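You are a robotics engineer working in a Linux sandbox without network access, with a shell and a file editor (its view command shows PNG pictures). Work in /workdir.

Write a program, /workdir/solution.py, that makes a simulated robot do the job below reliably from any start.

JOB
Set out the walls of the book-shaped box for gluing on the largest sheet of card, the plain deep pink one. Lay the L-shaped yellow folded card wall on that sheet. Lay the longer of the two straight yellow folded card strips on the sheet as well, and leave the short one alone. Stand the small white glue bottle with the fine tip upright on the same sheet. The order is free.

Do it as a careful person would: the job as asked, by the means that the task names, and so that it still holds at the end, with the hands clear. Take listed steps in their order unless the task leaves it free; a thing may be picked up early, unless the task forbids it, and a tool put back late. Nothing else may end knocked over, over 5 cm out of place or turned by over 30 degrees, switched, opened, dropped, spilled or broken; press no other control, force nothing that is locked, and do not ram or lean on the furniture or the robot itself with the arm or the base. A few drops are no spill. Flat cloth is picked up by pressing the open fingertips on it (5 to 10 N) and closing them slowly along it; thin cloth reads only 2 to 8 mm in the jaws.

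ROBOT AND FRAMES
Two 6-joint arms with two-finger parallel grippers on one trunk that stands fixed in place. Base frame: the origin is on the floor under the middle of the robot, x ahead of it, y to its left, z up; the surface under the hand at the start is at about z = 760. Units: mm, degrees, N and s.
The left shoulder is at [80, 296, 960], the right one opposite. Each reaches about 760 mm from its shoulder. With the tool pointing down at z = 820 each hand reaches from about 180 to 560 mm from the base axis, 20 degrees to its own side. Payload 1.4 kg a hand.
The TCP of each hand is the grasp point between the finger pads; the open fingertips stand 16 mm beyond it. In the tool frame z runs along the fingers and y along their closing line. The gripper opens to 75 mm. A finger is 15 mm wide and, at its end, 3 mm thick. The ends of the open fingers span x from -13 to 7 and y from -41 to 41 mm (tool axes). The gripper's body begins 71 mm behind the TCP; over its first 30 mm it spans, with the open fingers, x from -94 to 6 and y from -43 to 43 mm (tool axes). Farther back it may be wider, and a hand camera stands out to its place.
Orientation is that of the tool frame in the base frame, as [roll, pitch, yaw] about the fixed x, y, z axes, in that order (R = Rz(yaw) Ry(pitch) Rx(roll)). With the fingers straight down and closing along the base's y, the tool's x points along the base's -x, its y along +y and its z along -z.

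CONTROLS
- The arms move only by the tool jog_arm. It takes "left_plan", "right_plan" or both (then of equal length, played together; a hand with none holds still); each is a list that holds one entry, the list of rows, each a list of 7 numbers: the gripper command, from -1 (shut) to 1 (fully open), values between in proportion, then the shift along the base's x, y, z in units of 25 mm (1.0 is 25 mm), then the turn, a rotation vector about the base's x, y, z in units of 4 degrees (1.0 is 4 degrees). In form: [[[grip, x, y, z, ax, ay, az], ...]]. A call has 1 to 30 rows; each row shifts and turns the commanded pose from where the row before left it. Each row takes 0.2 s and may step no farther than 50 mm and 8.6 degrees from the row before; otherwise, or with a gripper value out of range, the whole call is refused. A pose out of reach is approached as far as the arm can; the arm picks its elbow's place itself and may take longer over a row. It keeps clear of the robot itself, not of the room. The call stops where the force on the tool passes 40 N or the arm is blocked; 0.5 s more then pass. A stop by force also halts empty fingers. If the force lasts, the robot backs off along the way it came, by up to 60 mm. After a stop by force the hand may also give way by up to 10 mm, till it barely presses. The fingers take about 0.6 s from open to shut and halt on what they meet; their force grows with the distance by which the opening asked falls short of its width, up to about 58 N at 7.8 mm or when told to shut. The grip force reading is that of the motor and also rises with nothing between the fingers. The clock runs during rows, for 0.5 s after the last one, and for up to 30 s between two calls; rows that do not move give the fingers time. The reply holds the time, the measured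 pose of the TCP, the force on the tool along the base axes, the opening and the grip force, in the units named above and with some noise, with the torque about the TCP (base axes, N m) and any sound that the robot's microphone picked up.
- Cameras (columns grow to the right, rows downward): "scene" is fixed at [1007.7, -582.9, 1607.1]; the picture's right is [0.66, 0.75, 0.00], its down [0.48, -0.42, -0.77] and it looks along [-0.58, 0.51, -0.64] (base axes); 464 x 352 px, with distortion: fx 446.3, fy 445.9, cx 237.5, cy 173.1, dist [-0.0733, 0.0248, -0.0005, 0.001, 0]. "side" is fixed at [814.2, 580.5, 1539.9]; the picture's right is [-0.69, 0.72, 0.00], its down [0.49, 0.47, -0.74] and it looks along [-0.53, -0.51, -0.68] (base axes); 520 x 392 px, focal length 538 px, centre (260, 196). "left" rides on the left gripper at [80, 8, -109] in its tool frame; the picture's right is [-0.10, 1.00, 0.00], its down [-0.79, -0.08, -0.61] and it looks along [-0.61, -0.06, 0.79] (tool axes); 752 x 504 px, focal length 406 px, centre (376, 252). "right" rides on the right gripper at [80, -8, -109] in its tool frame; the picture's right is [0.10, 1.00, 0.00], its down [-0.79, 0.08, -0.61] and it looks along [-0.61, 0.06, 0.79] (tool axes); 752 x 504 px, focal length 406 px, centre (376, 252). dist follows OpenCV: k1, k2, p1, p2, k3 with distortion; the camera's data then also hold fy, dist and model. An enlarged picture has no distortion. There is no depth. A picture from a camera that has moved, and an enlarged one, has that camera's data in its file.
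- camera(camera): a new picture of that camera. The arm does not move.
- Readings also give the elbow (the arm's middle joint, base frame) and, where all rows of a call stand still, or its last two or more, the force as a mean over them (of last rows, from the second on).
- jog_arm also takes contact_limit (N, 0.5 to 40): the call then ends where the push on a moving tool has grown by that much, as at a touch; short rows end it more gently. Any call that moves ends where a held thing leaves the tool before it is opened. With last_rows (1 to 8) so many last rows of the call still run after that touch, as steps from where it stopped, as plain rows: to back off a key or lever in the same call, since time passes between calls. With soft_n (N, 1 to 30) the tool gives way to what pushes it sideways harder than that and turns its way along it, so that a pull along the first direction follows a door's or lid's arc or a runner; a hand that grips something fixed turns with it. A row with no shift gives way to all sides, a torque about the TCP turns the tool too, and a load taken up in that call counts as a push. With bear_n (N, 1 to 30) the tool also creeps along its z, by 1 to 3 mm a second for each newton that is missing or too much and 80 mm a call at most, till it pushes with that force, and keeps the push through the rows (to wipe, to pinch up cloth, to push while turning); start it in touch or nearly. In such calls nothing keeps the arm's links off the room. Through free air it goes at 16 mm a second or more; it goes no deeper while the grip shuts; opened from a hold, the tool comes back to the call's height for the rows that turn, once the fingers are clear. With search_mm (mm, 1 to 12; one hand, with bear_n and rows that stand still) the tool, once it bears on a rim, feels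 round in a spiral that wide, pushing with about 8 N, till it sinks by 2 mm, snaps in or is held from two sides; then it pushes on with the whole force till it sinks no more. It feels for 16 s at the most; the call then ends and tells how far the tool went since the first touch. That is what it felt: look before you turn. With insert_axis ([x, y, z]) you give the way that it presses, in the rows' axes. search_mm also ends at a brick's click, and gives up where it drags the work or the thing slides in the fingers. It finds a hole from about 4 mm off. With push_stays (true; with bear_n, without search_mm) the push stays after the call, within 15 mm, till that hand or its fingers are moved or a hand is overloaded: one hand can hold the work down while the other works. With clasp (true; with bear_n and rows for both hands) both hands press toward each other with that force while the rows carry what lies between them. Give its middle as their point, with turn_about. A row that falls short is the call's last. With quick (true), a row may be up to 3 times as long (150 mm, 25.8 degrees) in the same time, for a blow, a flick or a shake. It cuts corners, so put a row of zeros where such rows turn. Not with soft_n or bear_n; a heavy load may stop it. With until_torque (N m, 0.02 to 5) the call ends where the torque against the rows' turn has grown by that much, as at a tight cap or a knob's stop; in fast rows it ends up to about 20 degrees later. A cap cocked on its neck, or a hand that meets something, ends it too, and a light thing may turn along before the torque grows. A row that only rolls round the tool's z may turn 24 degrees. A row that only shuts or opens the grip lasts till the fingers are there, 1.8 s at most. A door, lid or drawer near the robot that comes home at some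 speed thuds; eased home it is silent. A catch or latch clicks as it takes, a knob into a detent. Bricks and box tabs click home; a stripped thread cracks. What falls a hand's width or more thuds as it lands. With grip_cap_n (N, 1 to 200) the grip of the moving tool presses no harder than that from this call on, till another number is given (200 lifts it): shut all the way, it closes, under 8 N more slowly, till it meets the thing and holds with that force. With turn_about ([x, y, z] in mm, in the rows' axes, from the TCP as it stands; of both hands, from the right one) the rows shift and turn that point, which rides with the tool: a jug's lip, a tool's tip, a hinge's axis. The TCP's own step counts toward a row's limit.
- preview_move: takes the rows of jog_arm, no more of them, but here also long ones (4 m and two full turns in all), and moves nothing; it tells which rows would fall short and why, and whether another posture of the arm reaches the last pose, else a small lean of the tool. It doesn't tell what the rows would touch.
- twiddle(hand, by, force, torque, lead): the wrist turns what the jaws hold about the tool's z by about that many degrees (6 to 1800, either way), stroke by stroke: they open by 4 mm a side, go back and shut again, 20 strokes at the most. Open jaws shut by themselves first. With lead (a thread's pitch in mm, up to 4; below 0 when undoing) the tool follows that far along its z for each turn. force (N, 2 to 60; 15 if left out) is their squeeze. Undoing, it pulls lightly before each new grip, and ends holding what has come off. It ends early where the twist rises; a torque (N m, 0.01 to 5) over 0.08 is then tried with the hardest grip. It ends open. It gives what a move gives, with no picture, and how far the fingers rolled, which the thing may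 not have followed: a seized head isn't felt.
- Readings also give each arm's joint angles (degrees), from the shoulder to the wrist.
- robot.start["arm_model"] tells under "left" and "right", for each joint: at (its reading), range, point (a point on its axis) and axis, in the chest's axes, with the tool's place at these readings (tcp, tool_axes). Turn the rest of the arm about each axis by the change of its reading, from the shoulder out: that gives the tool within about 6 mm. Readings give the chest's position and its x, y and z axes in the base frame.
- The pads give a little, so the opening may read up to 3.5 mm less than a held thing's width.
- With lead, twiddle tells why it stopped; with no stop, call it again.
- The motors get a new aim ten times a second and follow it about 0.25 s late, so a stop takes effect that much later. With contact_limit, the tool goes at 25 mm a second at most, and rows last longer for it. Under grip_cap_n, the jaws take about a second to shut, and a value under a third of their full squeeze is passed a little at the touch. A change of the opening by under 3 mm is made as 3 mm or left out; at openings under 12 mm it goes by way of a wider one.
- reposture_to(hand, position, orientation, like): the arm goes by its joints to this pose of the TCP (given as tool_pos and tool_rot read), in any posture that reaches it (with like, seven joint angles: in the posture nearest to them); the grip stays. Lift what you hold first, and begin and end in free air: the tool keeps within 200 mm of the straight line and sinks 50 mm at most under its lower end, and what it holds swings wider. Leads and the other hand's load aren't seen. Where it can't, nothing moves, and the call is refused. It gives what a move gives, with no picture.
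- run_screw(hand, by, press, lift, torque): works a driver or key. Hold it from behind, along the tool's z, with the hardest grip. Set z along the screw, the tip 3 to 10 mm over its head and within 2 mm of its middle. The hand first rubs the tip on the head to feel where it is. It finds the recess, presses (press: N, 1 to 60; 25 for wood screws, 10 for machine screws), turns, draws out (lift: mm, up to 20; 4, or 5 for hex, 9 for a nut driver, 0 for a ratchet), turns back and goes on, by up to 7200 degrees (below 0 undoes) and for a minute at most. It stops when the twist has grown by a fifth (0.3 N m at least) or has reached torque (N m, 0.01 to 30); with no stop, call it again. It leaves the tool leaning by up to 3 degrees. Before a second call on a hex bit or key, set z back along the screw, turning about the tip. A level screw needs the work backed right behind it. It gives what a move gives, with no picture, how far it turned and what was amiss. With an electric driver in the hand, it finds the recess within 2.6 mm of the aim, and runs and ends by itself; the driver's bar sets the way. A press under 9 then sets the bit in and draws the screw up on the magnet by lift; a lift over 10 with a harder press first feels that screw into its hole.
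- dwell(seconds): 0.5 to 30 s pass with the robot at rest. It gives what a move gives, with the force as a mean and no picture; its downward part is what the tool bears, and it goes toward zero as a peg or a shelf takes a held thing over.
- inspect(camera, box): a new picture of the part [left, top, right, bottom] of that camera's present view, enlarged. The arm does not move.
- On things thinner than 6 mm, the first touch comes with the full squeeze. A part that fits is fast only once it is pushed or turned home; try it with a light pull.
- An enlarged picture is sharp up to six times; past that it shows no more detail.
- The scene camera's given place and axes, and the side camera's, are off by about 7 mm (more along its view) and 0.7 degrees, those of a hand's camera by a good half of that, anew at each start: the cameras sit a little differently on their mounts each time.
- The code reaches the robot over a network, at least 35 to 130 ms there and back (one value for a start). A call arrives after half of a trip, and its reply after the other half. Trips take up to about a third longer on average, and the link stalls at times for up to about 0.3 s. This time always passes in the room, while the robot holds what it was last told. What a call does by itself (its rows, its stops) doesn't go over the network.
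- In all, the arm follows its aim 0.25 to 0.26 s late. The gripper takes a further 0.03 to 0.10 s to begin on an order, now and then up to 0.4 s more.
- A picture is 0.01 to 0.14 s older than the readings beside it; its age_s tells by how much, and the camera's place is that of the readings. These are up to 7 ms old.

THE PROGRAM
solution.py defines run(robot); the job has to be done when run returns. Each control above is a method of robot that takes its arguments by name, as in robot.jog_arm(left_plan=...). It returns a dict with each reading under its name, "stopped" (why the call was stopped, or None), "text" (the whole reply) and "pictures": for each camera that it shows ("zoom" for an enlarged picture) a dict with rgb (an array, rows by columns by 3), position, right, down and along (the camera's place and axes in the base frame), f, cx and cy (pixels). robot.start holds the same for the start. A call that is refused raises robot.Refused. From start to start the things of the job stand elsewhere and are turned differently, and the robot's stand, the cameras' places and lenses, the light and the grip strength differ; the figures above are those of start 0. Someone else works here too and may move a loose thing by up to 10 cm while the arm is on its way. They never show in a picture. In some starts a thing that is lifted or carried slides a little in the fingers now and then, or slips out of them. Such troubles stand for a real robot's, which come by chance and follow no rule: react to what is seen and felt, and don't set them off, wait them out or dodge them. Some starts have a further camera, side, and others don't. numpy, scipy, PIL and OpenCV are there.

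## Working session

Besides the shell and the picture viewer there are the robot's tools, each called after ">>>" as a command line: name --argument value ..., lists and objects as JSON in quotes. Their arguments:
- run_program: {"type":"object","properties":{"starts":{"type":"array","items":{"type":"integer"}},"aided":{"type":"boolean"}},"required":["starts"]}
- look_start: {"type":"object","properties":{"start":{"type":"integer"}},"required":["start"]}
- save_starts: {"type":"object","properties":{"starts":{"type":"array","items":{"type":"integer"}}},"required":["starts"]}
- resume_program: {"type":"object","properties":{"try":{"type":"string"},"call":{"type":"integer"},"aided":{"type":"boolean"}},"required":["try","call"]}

Start 0 reads:
time: 0.0
left_tool_pos: [354.9, 227.8, 935.5]
left_tool_rot: [-180.0, 0.1, 179.9]
left_contact_force: [-0.5, 0.8, 0.1]
left_ft_torque: [0.01, 0.0, 0.01]
left_width: 74.9
left_finger_force: 0.1
left_joint angles: [12.0, 16.9, 0.0, 95.3, 67.8, 90.0, 11.9]
left_elbow: [155.1, 280.1, 1213.1]
right_tool_pos: [323.5, -79.5, 936.5]
right_tool_rot: [179.4, 0.1, -179.9]
right_contact_force: [-0.4, 0.6, 0.9]
right_ft_torque: [0.02, -0.03, 0.0]
right_width: 74.9
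right_finger_force: 0.0
right_joint angles: [35.4, 23.6, 0.0, 85.8, 70.1, 89.5, 35.4]
right_elbow: [162.3, -226.9, 1201.8]
chest position: [0.1, -0.0, 959.9]
chest axes: [[1.0, 0.0, 0.0], [0.0, 1.0, 0.0], [0.0, 0.0, 1.0]]
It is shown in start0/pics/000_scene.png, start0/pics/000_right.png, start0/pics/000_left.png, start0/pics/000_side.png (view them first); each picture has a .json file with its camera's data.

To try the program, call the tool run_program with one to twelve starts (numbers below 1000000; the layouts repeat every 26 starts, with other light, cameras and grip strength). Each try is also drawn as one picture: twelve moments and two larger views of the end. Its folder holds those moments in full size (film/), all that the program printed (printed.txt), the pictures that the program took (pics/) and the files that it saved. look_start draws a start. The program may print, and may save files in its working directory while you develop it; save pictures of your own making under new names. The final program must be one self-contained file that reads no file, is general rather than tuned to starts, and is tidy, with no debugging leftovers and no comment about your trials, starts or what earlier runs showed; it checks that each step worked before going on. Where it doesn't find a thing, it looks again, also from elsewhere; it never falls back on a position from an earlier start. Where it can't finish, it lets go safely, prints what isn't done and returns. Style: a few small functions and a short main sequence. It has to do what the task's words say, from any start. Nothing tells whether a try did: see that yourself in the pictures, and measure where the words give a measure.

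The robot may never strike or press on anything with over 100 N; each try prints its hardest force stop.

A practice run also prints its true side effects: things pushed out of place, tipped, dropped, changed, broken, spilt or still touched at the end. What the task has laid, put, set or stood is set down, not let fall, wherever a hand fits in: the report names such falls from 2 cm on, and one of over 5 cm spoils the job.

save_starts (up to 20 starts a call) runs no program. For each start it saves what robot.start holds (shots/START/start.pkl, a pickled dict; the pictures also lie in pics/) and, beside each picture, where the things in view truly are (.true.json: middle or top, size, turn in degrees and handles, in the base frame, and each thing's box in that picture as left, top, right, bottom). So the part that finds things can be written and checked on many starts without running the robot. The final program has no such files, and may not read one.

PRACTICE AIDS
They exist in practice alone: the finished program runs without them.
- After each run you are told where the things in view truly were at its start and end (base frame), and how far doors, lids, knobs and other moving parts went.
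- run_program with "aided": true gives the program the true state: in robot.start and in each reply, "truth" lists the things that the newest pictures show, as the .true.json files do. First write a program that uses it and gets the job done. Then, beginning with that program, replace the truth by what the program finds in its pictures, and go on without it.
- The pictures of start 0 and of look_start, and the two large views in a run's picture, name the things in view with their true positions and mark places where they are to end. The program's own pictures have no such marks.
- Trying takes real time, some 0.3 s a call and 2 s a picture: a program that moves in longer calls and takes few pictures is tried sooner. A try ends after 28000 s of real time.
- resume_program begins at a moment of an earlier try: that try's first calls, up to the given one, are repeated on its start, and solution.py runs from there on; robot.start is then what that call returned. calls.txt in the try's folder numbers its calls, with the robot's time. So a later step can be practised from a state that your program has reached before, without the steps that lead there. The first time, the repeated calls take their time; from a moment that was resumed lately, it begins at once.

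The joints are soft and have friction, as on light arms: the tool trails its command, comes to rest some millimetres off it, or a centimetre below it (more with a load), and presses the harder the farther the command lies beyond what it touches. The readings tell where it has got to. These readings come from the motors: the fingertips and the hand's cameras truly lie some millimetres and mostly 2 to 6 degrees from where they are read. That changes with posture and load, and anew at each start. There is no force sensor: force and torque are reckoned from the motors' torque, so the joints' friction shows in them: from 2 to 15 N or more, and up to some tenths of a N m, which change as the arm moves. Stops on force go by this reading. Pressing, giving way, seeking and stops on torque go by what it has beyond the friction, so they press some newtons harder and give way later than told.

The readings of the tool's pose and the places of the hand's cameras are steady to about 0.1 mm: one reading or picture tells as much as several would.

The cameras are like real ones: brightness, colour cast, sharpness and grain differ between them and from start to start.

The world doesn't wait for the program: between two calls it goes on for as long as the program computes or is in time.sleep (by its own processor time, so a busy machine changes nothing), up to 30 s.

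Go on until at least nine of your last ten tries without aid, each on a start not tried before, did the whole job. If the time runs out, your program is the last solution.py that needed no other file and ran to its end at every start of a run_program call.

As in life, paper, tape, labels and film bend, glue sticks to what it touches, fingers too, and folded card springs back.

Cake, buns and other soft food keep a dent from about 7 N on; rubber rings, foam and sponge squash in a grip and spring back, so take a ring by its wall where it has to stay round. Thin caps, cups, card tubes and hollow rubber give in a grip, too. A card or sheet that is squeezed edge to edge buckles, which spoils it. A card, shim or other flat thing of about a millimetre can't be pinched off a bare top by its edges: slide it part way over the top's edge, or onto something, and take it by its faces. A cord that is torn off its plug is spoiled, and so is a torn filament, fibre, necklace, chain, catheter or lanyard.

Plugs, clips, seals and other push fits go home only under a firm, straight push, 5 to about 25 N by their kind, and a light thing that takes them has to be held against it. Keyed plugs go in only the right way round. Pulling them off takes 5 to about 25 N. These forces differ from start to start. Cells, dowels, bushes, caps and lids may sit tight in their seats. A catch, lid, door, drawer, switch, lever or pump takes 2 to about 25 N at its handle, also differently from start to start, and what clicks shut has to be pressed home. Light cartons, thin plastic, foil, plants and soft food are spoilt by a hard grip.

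```bash
cd /workdir; ls -laR . | head -50; cat start0/pics/*.json; nproc; python3 -c "import cv2, scipy, numpy; print(cv2.__version__, scipy.__version__, numpy.__version__)"
```

```text
.:
total 16
drwxr-xr-x  4 agent agent 4096 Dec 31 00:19 .
drwxr-xr-x 22 root  root  4096 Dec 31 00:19 ..
drwxr-xr-x  2 agent agent 4096 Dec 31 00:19 pics
drwxr-xr-x  3 agent agent 4096 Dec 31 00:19 start0

./pics:
total 8
drwxr-xr-x 2 agent agent 4096 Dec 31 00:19 .
drwxr-xr-x 4 agent agent 4096 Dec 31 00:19 ..

./start0:
total 12
drwxr-xr-x 3 agent agent 4096 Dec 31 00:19 .
drwxr-xr-x 4 agent agent 4096 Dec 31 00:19 ..
drwxr-xr-x 2 agent agent 4096 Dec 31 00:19 pics

./start0/pics:
total 1628
drwxr-xr-x 2 agent agent   4096 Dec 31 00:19 .
drwxr-xr-x 3 agent agent   4096 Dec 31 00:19 ..
-rw-r--r-- 1 agent agent    196 Jan  1  1970 000_left.json
-rw-r--r-- 1 agent agent 545136 Jan  1  1970 000_left.png
-rw-r--r-- 1 agent agent    193 Jan  1  1970 000_right.json
-rw-r--r-- 1 agent agent 477066 Jan  1  1970 000_right.png
-rw-r--r-- 1 agent agent    274 Jan  1  1970 000_scene.json
-rw-r--r-- 1 agent agent 280560 Jan  1  1970 000_scene.png
-rw-r--r-- 1 agent agent    195 Jan  1  1970 000_side.json
-rw-r--r-- 1 agent agent 331229 Jan  1  1970 000_side.png
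{"position": [274.8, 235.8, 1043.9], "right": [0.0983, 0.9952, -0.001], "down": [0.7865, -0.0771, 0.6128], "along": [0.6097, -0.061, -0.7903], "f": 406.1, "cx": 376.0, "cy": 252.0, "age_s": 0.018}{"position": [243.7, -88.9, 1045.7], "right": [-0.099, 0.995, 0.0104], "down": [0.7863, 0.0718, 0.6136], "along": [0.6098, 0.0689, -0.7895], "f": 406.1, "cx": 376.0, "cy": 252.0, "age_s": 0.03}{"position": [1007.7, -582.9, 1607.1], "right": [0.6611, 0.7503, 0.0], "down": [0.4794, -0.4225, -0.7692], "along": [-0.5771, 0.5085, -0.639], "f": 446.3, "cx": 237.5, "cy": 173.1, "fy": 445.9, "dist": [-0.0733, 0.0248, -0.0005, 0.001, 0], "model": "radial", "age_s": 0.021}{"position": [814.2, 580.5, 1539.9], "right": [-0.6924, 0.7215, 0.0], "down": [0.4891, 0.4694, -0.7352], "along": [-0.5304, -0.509, -0.6779], "f": 538.5, "cx": 260.0, "cy": 196.0, "age_s": 0.038}2
4.12.0 1.16.1 2.3.5
```

View /workdir/start0/pics/000_scene.png

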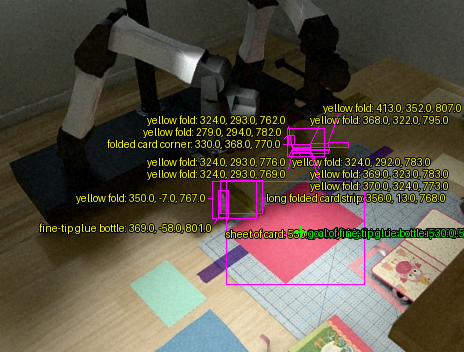

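View /workdir/start0/pics/000_right.png

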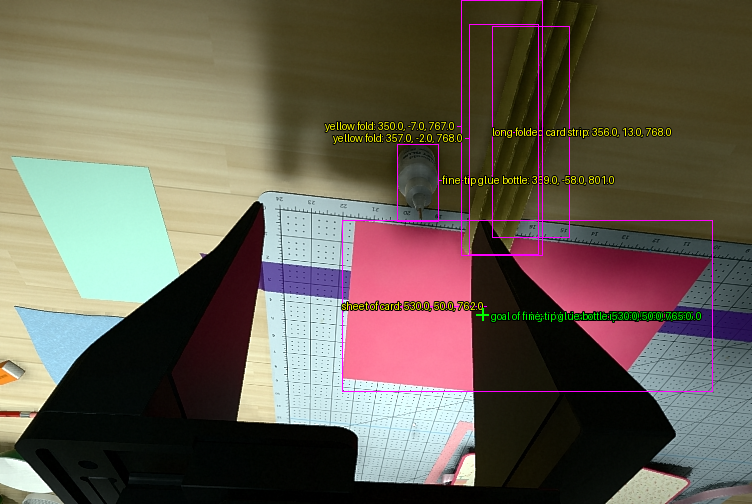

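View /workdir/start0/pics/000_left.png

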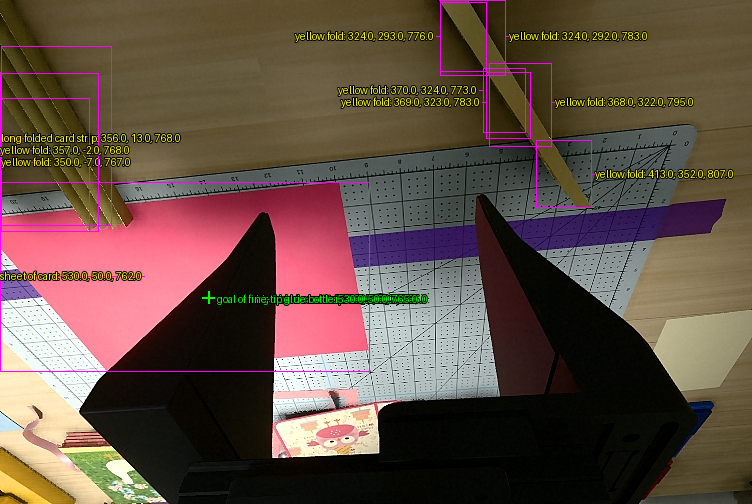

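View /workdir/start0/pics/000_side.png

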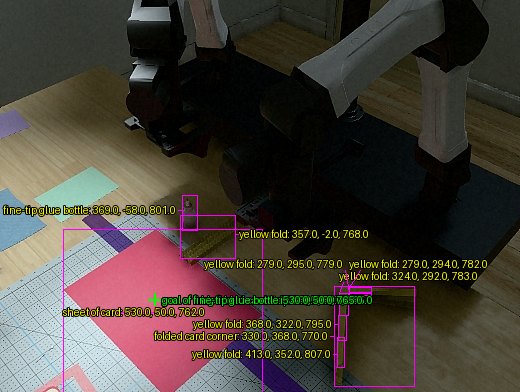

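>>> save_starts --starts '[0,1,2,3,4,5,6,7,8,9,10,11,12,13,14,15,16,17,18,19]'

```text
shots/0: start.pkl, pics/000_scene.true.json, pics/000_right.true.json, pics/000_left.true.json, pics/000_side.true.json
shots/1: start.pkl, pics/000_scene.true.json, pics/000_right.true.json, pics/000_left.true.json, pics/000_side.true.json
shots/2: start.pkl, pics/000_scene.true.json, pics/000_right.true.json, pics/000_left.true.json, pics/000_side.true.json
shots/3: start.pkl, pics/000_scene.true.json, pics/000_right.true.json, pics/000_left.true.json, pics/000_side.true.json
shots/4: start.pkl, pics/000_scene.true.json, pics/000_right.true.json, pics/000_left.true.json, pics/000_side.true.json
shots/5: start.pkl, pics/000_scene.true.json, pics/000_right.true.json, pics/000_left.true.json, pics/000_side.true.json
shots/6: start.pkl, pics/000_scene.true.json, pics/000_right.true.json, pics/000_left.true.json, pics/000_side.true.json
shots/7: start.pkl, pics/000_scene.true.json, pics/000_right.true.json, pics/000_left.true.json, pics/000_side.true.json
shots/8: start.pkl, pics/000_scene.true.json, pics/000_right.true.json, pics/000_left.true.json, pics/000_side.true.json
shots/9: start.pkl, pics/000_scene.true.json, pics/000_right.true.json, pics/000_left.true.json, pics/000_side.true.json
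shots/10: start.pkl, pics/000_scene.true.json, pics/000_right.true.json, pics/000_left.true.json, pics/000_side.true.json
shots/11: start.pkl, pics/000_scene.true.json, pics/000_right.true.json, pics/000_left.true.json, pics/000_side.true.json
shots/12: start.pkl, pics/000_scene.true.json, pics/000_right.true.json, pics/000_left.true.json, pics/000_side.true.json
shots/13: start.pkl, pics/000_scene.true.json, pics/000_right.true.json, pics/000_left.true.json, pics/000_side.true.json
shots/14: start.pkl, pics/000_scene.true.json, pics/000_right.true.json, pics/000_left.true.json, pics/000_side.true.json
shots/15: start.pkl, pics/000_scene.true.json, pics/000_right.true.json, pics/000_left.true.json, pics/000_side.true.json
shots/16: start.pkl, pics/000_scene.true.json, pics/000_right.true.json, pics/000_left.true.json, pics/000_side.true.json
shots/17: start.pkl, pics/000_scene.true.json, pics/000_right.true.json, pics/000_left.true.json, pics/000_side.true.json
shots/18: start.pkl, pics/000_scene.true.json, pics/000_right.true.json, pics/000_left.true.json, pics/000_side.true.json
shots/19: start.pkl, pics/000_scene.true.json, pics/000_right.true.json, pics/000_left.true.json, pics/000_side.true.json
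```

```bash
cd /workdir; ls shots/0 shots/0/pics; for c in scene right left side; do echo; echo $c; cat shots/0/pics/000_$c.true.json; done; python3 -c "
import pickle
d=pickle.load(open('shots/0/start.pkl','rb'))
for k,v in d.items():
    if k=='pictures':
        for c,p in v.items(): print(c,{a:(b if a!='rgb' else b.shape) for a,b in p.items()})
    else: print(k,':',v)
"
```

```text
shots/0:
pics
start.pkl

shots/0/pics:
000_left.json
000_left.png
000_left.true.json
000_right.json
000_right.png
000_right.true.json
000_scene.json
000_scene.png
000_scene.true.json
000_side.json
000_side.png
000_side.true.json

scene
{"time_s": 0.0, "things": [{"name": "folded card corner", "centre": [330.0, 368.0, 770.0], "size": [130.0, 181.0, 18.0], "yaw": 125.0, "tilt": 1, "foot_top_z": [760.0, 780.0], "box": [287, 128, 324, 156]}, {"name": "sheet of card", "centre": [530.0, 50.0, 762.0], "size": [210.0, 297.0, 0.0], "yaw": 0.0, "tilt": 0, "foot_top_z": [762.0, 762.0], "box": [226, 181, 364, 284]}, {"name": "long folded card strip", "centre": [356.0, 13.0, 768.0], "size": [165.0, 12.0, 6.0], "yaw": 0.0, "tilt": 92, "foot_top_z": [761.0, 775.0], "box": [220, 180, 262, 213]}, {"name": "fine-tip glue bottle", "centre": [369.0, -58.0, 801.0], "size": [27.0, 27.0, 82.0], "yaw": -161.0, "tilt": 0, "foot_top_z": [760.0, 842.0], "box": [218, 190, 228, 217]}, {"name": "yellow fold", "centre": [324.0, 292.0, 783.0], "moves": "turns", "axis": [-0.94, 0.33, -0.02], "pivot": [302.0, 277.0, 777.0], "now": 0.0, "shut_open": [-4.0, 15.0], "box": [292, 144, 310, 147]}, {"name": "yellow fold", "centre": [368.0, 322.0, 795.0], "moves": "turns", "axis": [-0.81, -0.54, -0.22], "pivot": [346.0, 307.0, 789.0], "now": 0.0, "shut_open": [-9.0, 23.0], "box": [310, 143, 328, 147]}, {"name": "yellow fold", "centre":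 [324.0, 293.0, 776.0], "moves": "turns", "axis": [-0.95, 0.3, 0.01], "pivot": [302.0, 277.0, 773.0], "now": 0.0, "shut_open": [-6.0, 11.0], "box": [292, 147, 310, 149]}, {"name": "yellow fold", "centre": [369.0, 323.0, 783.0], "moves": "turns", "axis": [-0.82, -0.56, -0.13], "pivot": [347.0, 308.0, 780.0], "now": 0.0, "shut_open": [-6.0, 14.0], "box": [310, 147, 329, 150]}, {"name": "yellow fold", "centre": [324.0, 293.0, 769.0], "moves": "turns", "axis": [-1.0, 0.08, 0.03], "pivot": [302.0, 277.0, 767.0], "now": 0.0, "shut_open": [-4.0, 8.0], "box": [292, 148, 310, 152]}, {"name": "yellow fold", "centre": [279.0, 294.0, 782.0], "moves": "turns", "axis": [-1.0, -0.08, 0.04], "pivot": [289.0, 279.0, 777.0], "now": 0.0, "shut_open": [-5.0, 16.0], "box": [288, 135, 294, 144]}, {"name": "yellow fold", "centre": [279.0, 295.0, 779.0], "moves": "turns", "axis": [-0.5, -0.86, -0.04], "pivot": [289.0, 279.0, 776.0], "now": 0.0, "shut_open": [-6.0, 14.0]}, {"name": "yellow fold", "centre": [350.0, -7.0, 767.0], "moves": "turns", "axis": [-1.0, 0.0, -0.02], "pivot": [261.0, -5.0, 772.0], "now": -0.0, "shut_open": [-41.0, 135.0], "box": [212, 181, 256, 218]}, {"name": "yellow fold", "centre": [413.0, 352.0, 807.0], "moves": "turns", "axis": [-0.81, -0.54, -0.22], "pivot": [391.0, 337.0, 801.0], "now": 0.0, "shut_open": [-9.0, 23.0], "box": [328, 142, 348, 147]}, {"name": "yellow fold", "centre": [324.0, 293.0, 762.0], "moves": "turns", "axis": [-0.92, -0.38, 0.06], "pivot": [302.0, 278.0, 762.0], "now": 0.0, "shut_open": [-4.0, 5.0], "box": [292, 150, 310, 153]}, {"name": "yellow fold", "centre": [370.0, 324.0, 773.0], "moves": "turns", "axis": [-0.82, -0.56, -0.07], "pivot": [347.0, 308.0, 771.0], "now": 0.0, "shut_open": [-5.0, 11.0], "box": [310, 149, 328, 153]}, {"name": "yellow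 fold", "centre": [357.0, -2.0, 768.0], "moves": "turns", "axis": [1.0, 0.0, 0.02], "pivot": [261.0, 0.0, 760.0], "now": -0.0, "shut_open": [-43.0, 133.0]}]}
right
{"time_s": 0.0, "things": [{"name": "folded card corner", "centre": [330.0, 368.0, 770.0], "size": [130.0, 181.0, 18.0], "yaw": 125.0, "tilt": 1, "foot_top_z": [760.0, 780.0]}, {"name": "sheet of card", "centre": [530.0, 50.0, 762.0], "size": [210.0, 297.0, 0.0], "yaw": 0.0, "tilt": 0, "foot_top_z": [762.0, 762.0], "box": [342, 220, 712, 391]}, {"name": "long folded card strip", "centre": [356.0, 13.0, 768.0], "size": [165.0, 12.0, 6.0], "yaw": 0.0, "tilt": 92, "foot_top_z": [761.0, 775.0], "box": [492, 26, 569, 237]}, {"name": "fine-tip glue bottle", "centre": [369.0, -58.0, 801.0], "size": [27.0, 27.0, 82.0], "yaw": -161.0, "tilt": 0, "foot_top_z": [760.0, 842.0], "box": [397, 144, 438, 221]}, {"name": "yellow fold", "centre": [324.0, 292.0, 783.0], "moves": "turns", "axis": [-0.94, 0.33, -0.02], "pivot": [302.0, 277.0, 777.0], "now": 0.0, "shut_open": [-4.0, 15.0]}, {"name": "yellow fold", "centre": [368.0, 322.0, 795.0], "moves": "turns", "axis": [-0.81, -0.54, -0.22], "pivot": [346.0, 307.0, 789.0], "now": 0.0, "shut_open": [-9.0, 23.0]}, {"name": "yellow fold", "centre": [324.0, 293.0, 776.0], "moves": "turns", "axis": [-0.95, 0.3, 0.01], "pivot": [302.0, 277.0, 773.0], "now": 0.0, "shut_open": [-6.0, 11.0]}, {"name": "yellow fold", "centre": [369.0, 323.0, 783.0], "moves": "turns", "axis": [-0.82, -0.56, -0.13], "pivot": [347.0, 308.0, 780.0], "now": 0.0, "shut_open": [-6.0, 14.0]}, {"name": "yellow fold", "centre": [324.0, 293.0, 769.0], "moves": "turns", "axis": [-1.0, 0.08, 0.03], "pivot": [302.0, 277.0, 767.0], "now": 0.0, "shut_open": [-4.0, 8.0]}, {"name": "yellow fold", "centre": [279.0, 294.0, 782.0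], "moves": "turns", "axis": [-1.0, -0.08, 0.04], "pivot": [289.0, 279.0, 777.0], "now": 0.0, "shut_open": [-5.0, 16.0]}, {"name": "yellow fold", "centre": [279.0, 295.0, 779.0], "moves": "turns", "axis": [-0.5, -0.86, -0.04], "pivot": [289.0, 279.0, 776.0], "now": 0.0, "shut_open": [-6.0, 14.0]}, {"name": "yellow fold", "centre": [350.0, -7.0, 767.0], "moves": "turns", "axis": [-1.0, 0.0, -0.02], "pivot": [261.0, -5.0, 772.0], "now": -0.0, "shut_open": [-41.0, 135.0], "box": [461, 0, 542, 255]}, {"name": "yellow fold", "centre": [413.0, 352.0, 807.0], "moves": "turns", "axis": [-0.81, -0.54, -0.22], "pivot": [391.0, 337.0, 801.0], "now": 0.0, "shut_open": [-9.0, 23.0]}, {"name": "yellow fold", "centre": [324.0, 293.0, 762.0], "moves": "turns", "axis": [-0.92, -0.38, 0.06], "pivot": [302.0, 278.0, 762.0], "now": 0.0, "shut_open": [-4.0, 5.0]}, {"name": "yellow fold", "centre": [370.0, 324.0, 773.0], "moves": "turns", "axis": [-0.82, -0.56, -0.07], "pivot": [347.0, 308.0, 771.0], "now": 0.0, "shut_open": [-5.0, 11.0]}, {"name": "yellow fold", "centre": [357.0, -2.0, 768.0], "moves": "turns", "axis": [1.0, 0.0, 0.02], "pivot": [261.0, 0.0, 760.0], "now": -0.0, "shut_open": [-43.0, 133.0], "box": [469, 24, 538, 254]}]}
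left
{"time_s": 0.0, "things": [{"name": "folded card corner", "centre": [330.0, 368.0, 770.0], "size": [130.0, 181.0, 18.0], "yaw": 125.0, "tilt": 1, "foot_top_z": [760.0, 780.0]}, {"name": "sheet of card", "centre": [530.0, 50.0, 762.0], "size": [210.0, 297.0, 0.0], "yaw": 0.0, "tilt": 0, "foot_top_z": [762.0, 762.0], "box": [0, 182, 369, 371]}, {"name": "long folded card strip", "centre": [356.0, 13.0, 768.0], "size": [165.0, 12.0, 6.0], "yaw": 0.0, "tilt": 92, "foot_top_z": [761.0, 775.0], "box": [1, 46, 111, 225]}, {"name": "fine-tip glue bottle", "centre": [369.0, -58.0, 801.0], "size": [27.0, 27.0, 82.0], "yaw": -161.0, "tilt": 0, "foot_top_z": [760.0, 842.0]}, {"name": "yellow fold", "centre": [324.0, 292.0, 783.0], "moves": "turns", "axis": [-0.94, 0.33, -0.02], "pivot": [302.0, 277.0, 777.0], "now": 0.0, "shut_open": [-4.0, 15.0], "box": [440, 0, 505, 75]}, {"name": "yellow fold", "centre": [368.0, 322.0, 795.0], "moves": "turns", "axis": [-0.81, -0.54, -0.22], "pivot": [346.0, 307.0, 789.0], "now": 0.0, "shut_open": [-9.0, 23.0], "box": [489, 63, 551, 146]}, {"name": "yellow fold", "centre": [324.0, 293.0, 776.0], "moves": "turns", "axis": [-0.95, 0.3, 0.01], "pivot": [302.0, 277.0, 773.0], "now": 0.0, "shut_open": [-6.0, 11.0], "box": [440, 2, 486, 71]}, {"name": "yellow fold", "centre": [369.0, 323.0, 783.0], "moves": "turns", "axis": [-0.82, -0.56, -0.13], "pivot": [347.0, 308.0, 780.0], "now": 0.0, "shut_open": [-6.0, 14.0], "box": [486, 72, 530, 138]}, {"name": "yellow fold", "centre": [324.0, 293.0, 769.0], "moves": "turns", "axis": [-1.0, 0.08, 0.03], "pivot": [302.0, 277.0, 767.0], "now": 0.0, "shut_open": [-4.0, 8.0]}, {"name": "yellow fold", "centre": [279.0, 294.0, 782.0], "moves": "turns", "axis": [-1.0, -0.08, 0.04], "pivot": [289.0, 279.0, 777.0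], "now": 0.0, "shut_open": [-5.0, 16.0]}, {"name": "yellow fold", "centre": [279.0, 295.0, 779.0], "moves": "turns", "axis": [-0.5, -0.86, -0.04], "pivot": [289.0, 279.0, 776.0], "now": 0.0, "shut_open": [-6.0, 14.0]}, {"name": "yellow fold", "centre": [350.0, -7.0, 767.0], "moves": "turns", "axis": [-1.0, 0.0, -0.02], "pivot": [261.0, -5.0, 772.0], "now": -0.0, "shut_open": [-41.0, 135.0], "box": [1, 98, 89, 231]}, {"name": "yellow fold", "centre": [413.0, 352.0, 807.0], "moves": "turns", "axis": [-0.81, -0.54, -0.22], "pivot": [391.0, 337.0, 801.0], "now": 0.0, "shut_open": [-9.0, 23.0], "box": [536, 140, 591, 207]}, {"name": "yellow fold", "centre": [324.0, 293.0, 762.0], "moves": "turns", "axis": [-0.92, -0.38, 0.06], "pivot": [302.0, 278.0, 762.0], "now": 0.0, "shut_open": [-4.0, 5.0]}, {"name": "yellow fold", "centre": [370.0, 324.0, 773.0], "moves": "turns", "axis": [-0.82, -0.56, -0.07], "pivot": [347.0, 308.0, 771.0], "now": 0.0, "shut_open": [-5.0, 11.0], "box": [483, 68, 525, 132]}, {"name": "yellow fold", "centre": [357.0, -2.0, 768.0], "moves": "turns", "axis": [1.0, 0.0, 0.02], "pivot": [261.0, 0.0, 760.0], "now": -0.0, "shut_open": [-43.0, 133.0], "box": [0, 73, 98, 231]}]}
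side
{"time_s": 0.0, "things": [{"name": "folded card corner", "centre": [330.0, 368.0, 770.0], "size": [130.0, 181.0, 18.0], "yaw": 125.0, "tilt": 1, "foot_top_z": [760.0, 780.0], "box": [334, 286, 414, 386]}, {"name": "sheet of card", "centre": [530.0, 50.0, 762.0], "size": [210.0, 297.0, 0.0], "yaw": 0.0, "tilt": 0, "foot_top_z": [762.0, 762.0], "box": [63, 229, 262, 392]}, {"name": "long folded card strip", "centre": [356.0, 13.0, 768.0], "size": [165.0, 12.0, 6.0], "yaw": 0.0, "tilt": 92, "foot_top_z": [761.0, 775.0]}, {"name": "fine-tip glue bottle", "centre": [369.0, -58.0, 801.0], "size": [27.0, 27.0, 82.0], "yaw": -161.0, "tilt": 0, "foot_top_z": [760.0, 842.0], "box": [182, 195, 197, 230]}, {"name": "yellow fold", "centre": [324.0, 292.0, 783.0], "moves": "turns", "axis": [-0.94, 0.33, -0.02], "pivot": [302.0, 277.0, 777.0], "now": 0.0, "shut_open": [-4.0, 15.0], "box": [339, 293, 348, 315]}, {"name": "yellow fold", "centre": [368.0, 322.0, 795.0], "moves": "turns", "axis": [-0.81, -0.54, -0.22], "pivot": [346.0, 307.0, 789.0], "now": 0.0, "shut_open": [-9.0, 23.0], "box": [338, 315, 346, 340]}, {"name": "yellow fold", "centre": [324.0, 293.0, 776.0], "moves": "turns", "axis": [-0.95, 0.3, 0.01], "pivot": [302.0, 277.0, 773.0], "now": 0.0, "shut_open": [-6.0, 11.0]}, {"name": "yellow fold", "centre": [369.0, 323.0, 783.0], "moves": "turns", "axis": [-0.82, -0.56, -0.13], "pivot": [347.0, 308.0, 780.0], "now": 0.0, "shut_open": [-6.0, 14.0]}, {"name": "yellow fold", "centre": [324.0, 293.0, 769.0], "moves": "turns", "axis": [-1.0, 0.08, 0.03], "pivot": [302.0, 277.0, 767.0], "now": 0.0, "shut_open": [-4.0, 8.0]}, {"name": "yellow fold", "centre": [279.0, 294.0, 782.0], "moves": "turns", "axis": [-1.0, -0.08, 0.04], "pivot": [289.0, 279.0, 777.0], "now": 0.0, "shut_open":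 [-5.0, 16.0], "box": [349, 287, 371, 293]}, {"name": "yellow fold", "centre": [279.0, 295.0, 779.0], "moves": "turns", "axis": [-0.5, -0.86, -0.04], "pivot": [289.0, 279.0, 776.0], "now": 0.0, "shut_open": [-6.0, 14.0], "box": [349, 292, 371, 295]}, {"name": "yellow fold", "centre": [350.0, -7.0, 767.0], "moves": "turns", "axis": [-1.0, 0.0, -0.02], "pivot": [261.0, -5.0, 772.0], "now": -0.0, "shut_open": [-41.0, 135.0]}, {"name": "yellow fold", "centre": [413.0, 352.0, 807.0], "moves": "turns", "axis": [-0.81, -0.54, -0.22], "pivot": [391.0, 337.0, 801.0], "now": 0.0, "shut_open": [-9.0, 23.0], "box": [337, 337, 344, 367]}, {"name": "yellow fold", "centre": [324.0, 293.0, 762.0], "moves": "turns", "axis": [-0.92, -0.38, 0.06], "pivot": [302.0, 278.0, 762.0], "now": 0.0, "shut_open": [-4.0, 5.0]}, {"name": "yellow fold", "centre": [370.0, 324.0, 773.0], "moves": "turns", "axis": [-0.82, -0.56, -0.07], "pivot": [347.0, 308.0, 771.0], "now": 0.0, "shut_open": [-5.0, 11.0]}, {"name": "yellow fold", "centre": [357.0, -2.0, 768.0], "moves": "turns", "axis": [1.0, 0.0, 0.02], "pivot": [261.0, 0.0, 760.0], "now": -0.0, "shut_open": [-43.0, 133.0], "box": [180, 215, 235, 258]}]}stopped : None
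text : time: 0.0
left_tool_pos: [354.9, 227.8, 935.5]
left_tool_rot: [-180.0, 0.1, 179.9]
left_contact_force: [-0.5, 0.8, 0.1]
left_ft_torque: [0.01, 0.0, 0.01]
left_width: 74.9
left_finger_force: 0.1
left_joint angles: [12.0, 16.9, 0.0, 95.3, 67.8, 90.0, 11.9]
left_elbow: [155.1, 280.1, 1213.1]
right_tool_pos: [323.5, -79.5, 936.5]
right_tool_rot: [179.4, 0.1, -179.9]
right_contact_force: [-0.4, 0.6, 0.9]
right_ft_torque: [0.02, -0.03, 0.0]
right_width: 74.9
right_finger_force: 0.0
right_joint angles: [35.4, 23.6, 0.0, 85.8, 70.1, 89.5, 35.4]
right_elbow: [162.3, -226.9, 1201.8]
chest position: [0.1, -0.0, 959.9]
chest axes: [[1.0, 0.0, 0.0], [0.0, 1.0, 0.0], [0.0, 0.0, 1.0]]
time : 0.0
left_tool_pos : [354.9, 227.8, 935.5]
left_tool_rot : [-180.0, 0.1, 179.9]
left_contact_force : [-0.5, 0.8, 0.1]
left_ft_torque : [0.01, 0.0, 0.01]
left_width : 74.9
left_finger_force : 0.1
left_joint angles : [12.0, 16.9, 0.0, 95.3, 67.8, 90.0, 11.9]
left_elbow : [155.1, 280.1, 1213.1]
right_tool_pos : [323.5, -79.5, 936.5]
right_tool_rot : [179.4, 0.1, -179.9]
right_contact_force : [-0.4, 0.6, 0.9]
right_ft_torque : [0.02, -0.03, 0.0]
right_width : 74.9
right_finger_force : 0.0
right_joint angles : [35.4, 23.6, 0.0, 85.8, 70.1, 89.5, 35.4]
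right_elbow : [162.3, -226.9, 1201.8]
chest position : [0.1, -0.0, 959.9]
chest axes : [[1.0, 0.0, 0.0], [0.0, 1.0, 0.0], [0.0, 0.0, 1.0]]
scene {'position': array([1007.7, -582.9, 1607.1]), 'right': array([0.6611, 0.7503, 0.    ]), 'down': array([ 0.4794, -0.4225, -0.7692]), 'along': array([-0.5771,  0.5085, -0.639 ]), 'f': 446.3, 'cx': 237.5, 'cy': 173.1, 'fy': 445.9, 'dist': array([-0.0733,  0.0248, -0.0005,  0.001 ,  0.    ]), 'model': 'radial', 'age_s': 0.021, 'rgb': (352, 464, 3)}
right {'position': array([ 243.7,  -88.9, 1045.7]), 'right': array([-0.099 ,  0.995 ,  0.0104]), 'down': array([0.7863, 0.0718, 0.6136]), 'along': array([ 0.6098,  0.0689, -0.7895]), 'f': 406.1, 'cx': 376.0, 'cy': 252.0, 'age_s': 0.03, 'rgb': (504, 752, 3)}
left {'position': array([ 274.8,  235.8, 1043.9]), 'right': array([ 0.0983,  0.9952, -0.001 ]), 'down': array([ 0.7865, -0.0771,  0.6128]), 'along': array([ 0.6097, -0.061 , -0.7903]), 'f': 406.1, 'cx': 376.0, 'cy': 252.0, 'age_s': 0.018, 'rgb': (504, 752, 3)}
side {'position': array([ 814.2,  580.5, 1539.9]), 'right': array([-0.6924,  0.7215,  0.    ]), 'down': array([ 0.4891,  0.4694, -0.7352]), 'along': array([-0.5304, -0.509 , -0.6779]), 'f': 538.5, 'cx': 260.0, 'cy': 196.0, 'age_s': 0.038, 'rgb': (392, 520, 3)}
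arm_model : {'left': {'at': [12.03, 16.89, 0.0, 95.27, 67.78, 90.0, 11.94], 'range': [[-148.0, 173.0], [-88.0, 118.0], [0.0, 0.0], [2.0, 175.0], [-88.0, 88.0], [2.0, 178.0], [-118.0, 118.0]], 'point': [[60.0, 300.0, -40.9], [79.6, 295.8, 0.0], [79.6, 295.8, 0.0], [154.6, 279.8, 252.6], [398.6, 227.8, 215.8], [437.3, 219.6, 141.8], [398.7, 227.8, 106.5]], 'axis': [[0.0, 0.0, -1.0], [0.2084, 0.978, 0.0], [0.0, 0.0, 0.0], [0.2084, 0.978, 0.0], [0.2084, 0.978, 0.0], [0.978, -0.2084, 0.001], [-0.001, 0.0003, 1.0]], 'slides': [False, False, False, False, False, False, False], 'tcp': [354.9, 227.8, -24.6], 'tool_axes': [[-1.0, 0.0017, -0.001], [0.0017, 1.0, -0.0003], [0.001, -0.0003, -1.0]]}, 'right': {'at': [35.45, 23.62, 0.0, 85.83, 70.12, 89.53, 35.4], 'range': [[-148.0, 173.0], [-88.0, 118.0], [0.0, 0.0], [2.0, 175.0], [-88.0, 88.0], [2.0, 178.0], [-118.0, 118.0]], 'point': [[60.0, -300.0, -40.9], [76.3, -288.4, 0.0], [76.3, -288.4, 0.0], [162.4, -227.0, 241.9], [366.9, -81.5, 216.9], [399.6, -58.3, 143.2], [367.4, -80.8, 107.6]], 'axis': [[0.0, 0.0, 1.0], [-0.5799, 0.8147, 0.0], [0.0, 0.0, 0.0], [-0.5799, 0.8147, 0.0], [-0.5799, 0.8147, 0.0], [-0.8146, -0.5799, -0.0075], [0.0014, 0.011, -0.9999]], 'slides': [False, False, False, False, False, False, False], 'tcp': [323.6, -79.4, -23.5], 'tool_axes': [[-1.0, -0.0009, -0.0014], [-0.0009, 0.9999, 0.011], [0.0014, 0.011, -0.9999]]}}
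```

```bash
cd /workdir; cat > summ.py <<'E'
import pickle,json,glob,sys,os
for s in range(0,26):
    if not os.path.exists(f'shots/{s}'): continue
    d=pickle.load(open(f'shots/{s}/start.pkl','rb'))
    T={}
    for f in glob.glob(f'shots/{s}/pics/*.true.json'):
        for t in json.load(open(f))['things']:
            if t['name']!='yellow fold': T[t['name']]=t
    print(s,list(d['pictures']),d['left_tool_pos'],d['right_tool_pos'],d['chest position'], d['pictures']['scene']['position'], d['pictures']['scene']['rgb'].shape)
    for n,t in sorted(T.items()): print('    ',n,t['centre'],t['size'],t['yaw'],t['tilt'],t['foot_top_z'])
E
python3 summ.py
```

```text
0 ['scene', 'right', 'left', 'side'] [354.9, 227.8, 935.5] [323.5, -79.5, 936.5] [0.1, -0.0, 959.9] [1007.7 -582.9 1607.1] (352, 464, 3)
     fine-tip glue bottle [369.0, -58.0, 801.0] [27.0, 27.0, 82.0] -161.0 0 [760.0, 842.0]
     folded card corner [330.0, 368.0, 770.0] [130.0, 181.0, 18.0] 125.0 1 [760.0, 780.0]
     long folded card strip [356.0, 13.0, 768.0] [165.0, 12.0, 6.0] 0.0 92 [761.0, 775.0]
     sheet of card [530.0, 50.0, 762.0] [210.0, 297.0, 0.0] 0.0 0 [762.0, 762.0]
1 ['scene', 'right', 'left', 'side'] [325.6, 79.0, 936.4] [296.7, -153.3, 974.4] [0.1, -0.1, 960.0] [  14.2 -967.1 1535.3] (352, 464, 3)
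     fine-tip glue bottle [338.0, -161.0, 801.0] [27.0, 27.0, 82.0] -10.0 0 [760.0, 842.0]
     folded card corner [322.0, 117.0, 769.0] [130.0, 181.0, 18.0] 25.0 0 [760.0, 778.0]
     long folded card strip [356.0, -87.0, 768.0] [165.0, 12.0, 6.0] 0.0 92 [761.0, 775.0]
     sheet of card [530.0, -50.0, 762.0] [210.0, 297.0, 0.0] 0.0 0 [762.0, 762.0]
2 ['scene', 'right', 'left', 'side'] [347.8, 183.1, 935.6] [265.8, -57.5, 961.5] [0.0, 0.1, 960.1] [ 897.4 -561.6 1735.8] (352, 464, 3)
     fine-tip glue bottle [241.0, -103.0, 801.0] [27.0, 27.0, 82.0] -25.0 0 [760.0, 842.0]
     folded card corner [314.0, 174.0, 769.0] [130.0, 181.0, 18.0] 28.0 0 [760.0, 778.0]
     long folded card strip [356.0, 13.0, 768.0] [165.0, 12.0, 6.0] 0.0 92 [761.0, 775.0]
     sheet of card [530.0, 50.0, 762.0] [210.0, 297.0, 0.0] 0.0 0 [762.0, 762.0]
3 ['scene', 'right', 'left', 'side'] [369.6, 133.2, 936.1] [369.9, -138.3, 936.7] [-0.1, -0.0, 960.0] [ 902.2  298.5 1527.4] (352, 464, 3)
     fine-tip glue bottle [399.0, -197.0, 801.0] [27.0, 27.0, 82.0] 92.0 0 [760.0, 842.0]
     folded card corner [356.0, 219.0, 769.0] [130.0, 181.0, 18.0] -179.0 0 [760.0, 778.0]
     long folded card strip [406.0, -37.0, 768.0] [165.0, 12.0, 6.0] 0.0 92 [761.0, 775.0]
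     sheet of card [580.0, 0.0, 762.0] [210.0, 297.0, 0.0] 0.0 0 [762.0, 762.0]
4 ['scene', 'right', 'left', 'side'] [377.5, 442.7, 935.8] [309.1, -245.5, 935.5] [-0.2, -0.1, 960.0] [ 840.7 -582.9 1356.2] (352, 464, 3)
     fine-tip glue bottle [389.0, -313.0, 801.0] [27.0, 27.0, 82.0] -101.0 0 [760.0, 842.0]
     folded card corner [359.0, 37.0, 769.0] [130.0, 181.0, 18.0] 93.0 0 [760.0, 778.0]
     long folded card strip [406.0, -137.0, 768.0] [165.0, 12.0, 6.0] 0.0 92 [761.0, 775.0]
     sheet of card [580.0, -100.0, 762.0] [210.0, 297.0, 0.0] 0.0 0 [762.0, 762.0]
     short folded card strip [300.0, 500.0, 765.0] [101.0, 8.0, 11.0] -90.0 0 [760.0, 771.0]
5 ['scene', 'right', 'left', 'side'] [324.1, 77.4, 937.2] [289.9, -165.2, 1008.5] [0.0, -0.0, 960.1] [ 759.  -471.  1497.3] (352, 464, 3)
     fine-tip glue bottle [333.0, -173.0, 801.0] [27.0, 27.0, 82.0] -80.0 0 [760.0, 842.0]
     folded card corner [343.0, 73.0, 769.0] [130.0, 181.0, 18.0] 0.0 0 [760.0, 778.0]
     long folded card strip [356.0, -137.0, 768.0] [165.0, 12.0, 6.0] 0.0 92 [761.0, 775.0]
     sheet of card [530.0, -100.0, 762.0] [210.0, 297.0, 0.0] 0.0 0 [762.0, 762.0]
6 ['scene', 'right', 'left', 'side'] [355.7, 167.7, 936.2] [311.9, -115.2, 979.7] [0.1, -0.1, 960.0] [ 919.8 -255.8 1420.3] (352, 464, 3)
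     fine-tip glue bottle [322.0, -188.0, 801.0] [27.0, 27.0, 82.0] 51.0 0 [760.0, 842.0]
     folded card corner [317.0, 177.0, 769.0] [130.0, 181.0, 18.0] -90.0 1 [759.0, 779.0]
     long folded card strip [356.0, -37.0, 768.0] [165.0, 12.0, 6.0] 0.0 92 [761.0, 775.0]
     sheet of card [530.0, 0.0, 762.0] [210.0, 297.0, 0.0] 0.0 0 [762.0, 762.0]
7 ['scene', 'right', 'left', 'side'] [306.2, 134.5, 1007.9] [285.4, -171.5, 1010.8] [0.1, -0.3, 959.9] [ 769.  -406.8 1570. ] (352, 464, 3)
     fine-tip glue bottle [465.0, -263.0, 801.0] [27.0, 27.0, 82.0] 176.0 0 [760.0, 842.0]
     folded card corner [415.0, 178.0, 769.0] [130.0, 181.0, 18.0] -93.0 0 [760.0, 778.0]
     long folded card strip [456.0, -87.0, 768.0] [165.0, 12.0, 6.0] 0.0 92 [761.0, 775.0]
     sheet of card [630.0, -50.0, 762.0] [210.0, 297.0, 0.0] 0.0 0 [762.0, 762.0]
8 ['scene', 'right', 'left', 'side'] [280.3, 438.1, 956.5] [288.7, -166.1, 988.3] [0.1, -0.0, 959.9] [ 916.    95.4 1621.8] (352, 464, 3)
     fine-tip glue bottle [297.0, -258.0, 801.0] [27.0, 27.0, 82.0] -69.0 0 [760.0, 842.0]
     folded card corner [401.0, 111.0, 770.0] [130.0, 181.0, 18.0] 3.0 1 [760.0, 780.0]
     long folded card strip [406.0, -87.0, 768.0] [165.0, 12.0, 6.0] 0.0 92 [761.0, 775.0]
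     sheet of card [580.0, -50.0, 762.0] [210.0, 297.0, 0.0] 0.0 0 [762.0, 762.0]
     short folded card strip [300.0, 550.0, 765.0] [101.0, 8.0, 11.0] -90.0 0 [760.0, 771.0]
9 ['scene', 'right', 'left', 'side'] [292.7, 417.7, 962.2] [391.8, -239.9, 935.3] [0.1, 0.0, 960.0] [ 442.5  690.3 1600.5] (352, 464, 3)
     fine-tip glue bottle [344.0, -260.0, 801.0] [27.0, 27.0, 82.0] -11.0 0 [760.0, 842.0]
     folded card corner [418.0, 86.0, 769.0] [130.0, 181.0, 18.0] -155.0 1 [758.0, 780.0]
     long folded card strip [456.0, -137.0, 768.0] [165.0, 12.0, 6.0] 0.0 92 [761.0, 775.0]
     sheet of card [630.0, -100.0, 762.0] [210.0, 297.0, 0.0] 0.0 0 [762.0, 762.0]
10 ['scene', 'right', 'left', 'side'] [321.6, 86.2, 937.4] [384.5, -251.8, 935.6] [-0.2, -0.0, 960.2] [ 812.4  318.5 1576.4] (352, 464, 3)
     fine-tip glue bottle [246.0, -207.0, 801.0] [27.0, 27.0, 82.0] -146.0 0 [760.0, 842.0]
     folded card corner [327.0, 163.0, 770.0] [130.0, 181.0, 18.0] 164.0 1 [760.0, 780.0]
     long folded card strip [356.0, -137.0, 768.0] [165.0, 12.0, 6.0] 0.0 92 [761.0, 775.0]
     sheet of card [530.0, -100.0, 762.0] [210.0, 297.0, 0.0] 0.0 0 [762.0, 762.0]
11 ['scene', 'right', 'left', 'side'] [256.2, 472.8, 995.5] [309.0, -125.5, 958.6] [0.1, -0.1, 960.0] [ 765.9  636.3 1600.3] (352, 464, 3)
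     fine-tip glue bottle [329.0, -154.0, 801.0] [27.0, 27.0, 82.0] 126.0 0 [760.0, 842.0]
     folded card corner [440.0, 318.0, 770.0] [130.0, 181.0, 18.0] 89.0 1 [760.0, 780.0]
     long folded card strip [456.0, -37.0, 768.0] [165.0, 12.0, 6.0] 0.0 92 [761.0, 775.0]
     sheet of card [630.0, 0.0, 762.0] [210.0, 297.0, 0.0] 0.0 0 [762.0, 762.0]
12 ['scene', 'right', 'left', 'side'] [305.4, 137.0, 971.9] [302.5, -140.5, 1007.8] [-0.0, -0.1, 960.0] [ 944.5  162.3 1480.1] (352, 464, 3)
     fine-tip glue bottle [366.0, -111.0, 801.0] [27.0, 27.0, 82.0] -156.0 0 [760.0, 842.0]
     folded card corner [357.0, 72.0, 769.0] [130.0, 181.0, 18.0] -86.0 0 [760.0, 778.0]
     long folded card strip [406.0, -37.0, 768.0] [165.0, 12.0, 6.0] 0.0 92 [761.0, 775.0]
     sheet of card [580.0, 0.0, 762.0] [210.0, 297.0, 0.0] 0.0 0 [762.0, 762.0]
13 ['scene', 'right', 'left', 'side'] [369.9, 141.5, 936.9] [337.4, -203.6, 935.9] [-0.1, -0.1, 959.8] [ 996.3   72.7 1419.7] (352, 464, 3)
     fine-tip glue bottle [355.0, -132.0, 801.0] [27.0, 27.0, 82.0] 74.0 0 [760.0, 842.0]
     folded card corner [317.0, 127.0, 769.0] [130.0, 181.0, 18.0] -90.0 1 [759.0, 779.0]
     long folded card strip [356.0, -87.0, 768.0] [165.0, 12.0, 6.0] 0.0 92 [761.0, 775.0]
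     sheet of card [530.0, -50.0, 762.0] [210.0, 297.0, 0.0] 0.0 0 [762.0, 762.0]
14 ['scene', 'right', 'left', 'side'] [326.3, 78.3, 936.4] [297.9, -148.8, 1011.8] [-0.1, 0.2, 959.9] [1025.4  120.2 1514.3] (352, 464, 3)
     fine-tip glue bottle [312.0, -169.0, 801.0] [27.0, 27.0, 82.0] -109.0 0 [760.0, 842.0]
     folded card corner [389.0, 200.0, 769.0] [130.0, 181.0, 18.0] -160.0 1 [757.0, 781.0]
     long folded card strip [407.0, -136.0, 768.0] [165.0, 12.0, 6.0] -3.0 92 [761.0, 775.0]
     sheet of card [580.0, -100.0, 762.0] [210.0, 297.0, 0.0] 0.0 0 [762.0, 762.0]
15 ['scene', 'right', 'left', 'side'] [269.9, 33.9, 977.3] [308.1, -291.6, 935.5] [0.1, 0.1, 960.0] [ 720.8 -563.7 1512. ] (352, 464, 3)
     fine-tip glue bottle [378.0, -210.0, 801.0] [27.0, 27.0, 82.0] -137.0 0 [760.0, 842.0]
     folded card corner [357.0, -3.0, 769.0] [130.0, 181.0, 18.0] -156.0 0 [760.0, 778.0]
     long folded card strip [406.0, -178.0, 772.0] [165.0, 12.0, 6.0] 0.0 42 [765.0, 779.0]
     sheet of card [580.0, -150.0, 762.0] [210.0, 297.0, 0.0] 0.0 0 [762.0, 762.0]
16 ['scene', 'right', 'left', 'side'] [333.7, 514.6, 937.1] [335.9, -201.7, 935.9] [0.0, 0.2, 960.2] [1114.7  388.5 1402.2] (352, 464, 3)
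     card blank [329.0, -343.0, 760.0] [105.0, 148.0, 0.0] -133.0 0 [760.0, 760.0]
     fine-tip glue bottle [357.0, 13.0, 801.0] [27.0, 27.0, 82.0] -75.0 0 [760.0, 842.0]
     folded card corner [527.0, 105.0, 769.0] [130.0, 181.0, 18.0] -45.0 0 [760.0, 778.0]
     long folded card strip [473.0, -31.0, 768.0] [165.0, 12.0, 6.0] -45.0 92 [761.0, 775.0]
     sheet of card [622.0, -127.0, 762.0] [210.0, 297.0, 0.0] -45.0 0 [762.0, 762.0]
17 ['scene', 'right', 'left', 'side'] [269.3, 44.4, 1002.6] [295.6, -154.2, 1007.1] [0.1, 0.1, 959.8] [ 890.4 -189.3 1614.6] (352, 464, 3)
     fine-tip glue bottle [346.0, -237.0, 801.0] [27.0, 27.0, 82.0] 73.0 0 [760.0, 842.0]
     folded card corner [377.0, 246.0, 770.0] [130.0, 181.0, 18.0] 158.0 1 [760.0, 780.0]
     long folded card strip [406.0, -137.0, 768.0] [165.0, 12.0, 6.0] 0.0 92 [761.0, 775.0]
     sheet of card [580.0, -100.0, 762.0] [210.0, 297.0, 0.0] 0.0 0 [762.0, 762.0]
18 ['scene', 'right', 'left', 'side'] [322.2, 83.9, 936.8] [334.7, -204.9, 935.9] [0.2, -0.0, 960.0] [ 932.5  -14.7 1550.7] (352, 464, 3)
     fine-tip glue bottle [389.0, -228.0, 801.0] [27.0, 27.0, 82.0] 51.0 0 [760.0, 842.0]
     folded card corner [320.0, 275.0, 770.0] [130.0, 181.0, 18.0] 146.0 1 [760.0, 780.0]
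     long folded card strip [356.0, -87.0, 768.0] [165.0, 12.0, 6.0] 0.0 92 [761.0, 775.0]
     sheet of card [530.0, -50.0, 762.0] [210.0, 297.0, 0.0] 0.0 0 [762.0, 762.0]
19 ['scene', 'right', 'left', 'side'] [284.7, 430.1, 972.3] [331.9, -213.8, 981.2] [0.1, 0.1, 959.9] [ 848.6  663.1 1472.6] (352, 464, 3)
     fine-tip glue bottle [368.0, -156.0, 801.0] [27.0, 27.0, 82.0] -101.0 0 [760.0, 842.0]
     folded card corner [367.0, 77.0, 769.0] [130.0, 181.0, 18.0] -90.0 1 [759.0, 779.0]
     long folded card strip [406.0, -126.0, 772.0] [165.0, 12.0, 6.0] 0.0 33 [765.0, 779.0]
     sheet of card [580.0, -100.0, 762.0] [210.0, 297.0, 0.0] 0.0 0 [762.0, 762.0]
     short folded card strip [300.0, 500.0, 765.0] [101.0, 8.0, 11.0] -90.0 0 [760.0, 771.0]
```

```bash
cd /workdir; mkdir -p v; cat > mont.py <<'E'
import pickle,sys,cv2,numpy as np
def g(im,gam=0.6): return (255*(im/255.)**gam).astype(np.uint8)
cam=sys.argv[1]; ss=[int(x) for x in sys.argv[3:]]
ims=[]
for s in ss:
    d=pickle.load(open(f'shots/{s}/start.pkl','rb'))
    im=g(d['pictures'][cam]['rgb'])[...,::-1].copy()
    im=cv2.resize(im,(696,528) if cam=='scene' else (752,504),interpolation=cv2.INTER_CUBIC)
    cv2.putText(im,str(s),(5,25),0,1,(0,255,255),2); ims.append(im)
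while len(ims)%2: ims.append(ims[0]*0)
cv2.imwrite(sys.argv[2],np.vstack([np.hstack(ims[i:i+2]) for i in range(0,len(ims),2)]))
E
python3 mont.py scene v/a.png 0 1 2 3 4 5;  python3 mont.py scene v/b.png 6 7 8 9 10 11
```

```text
(no output)
```

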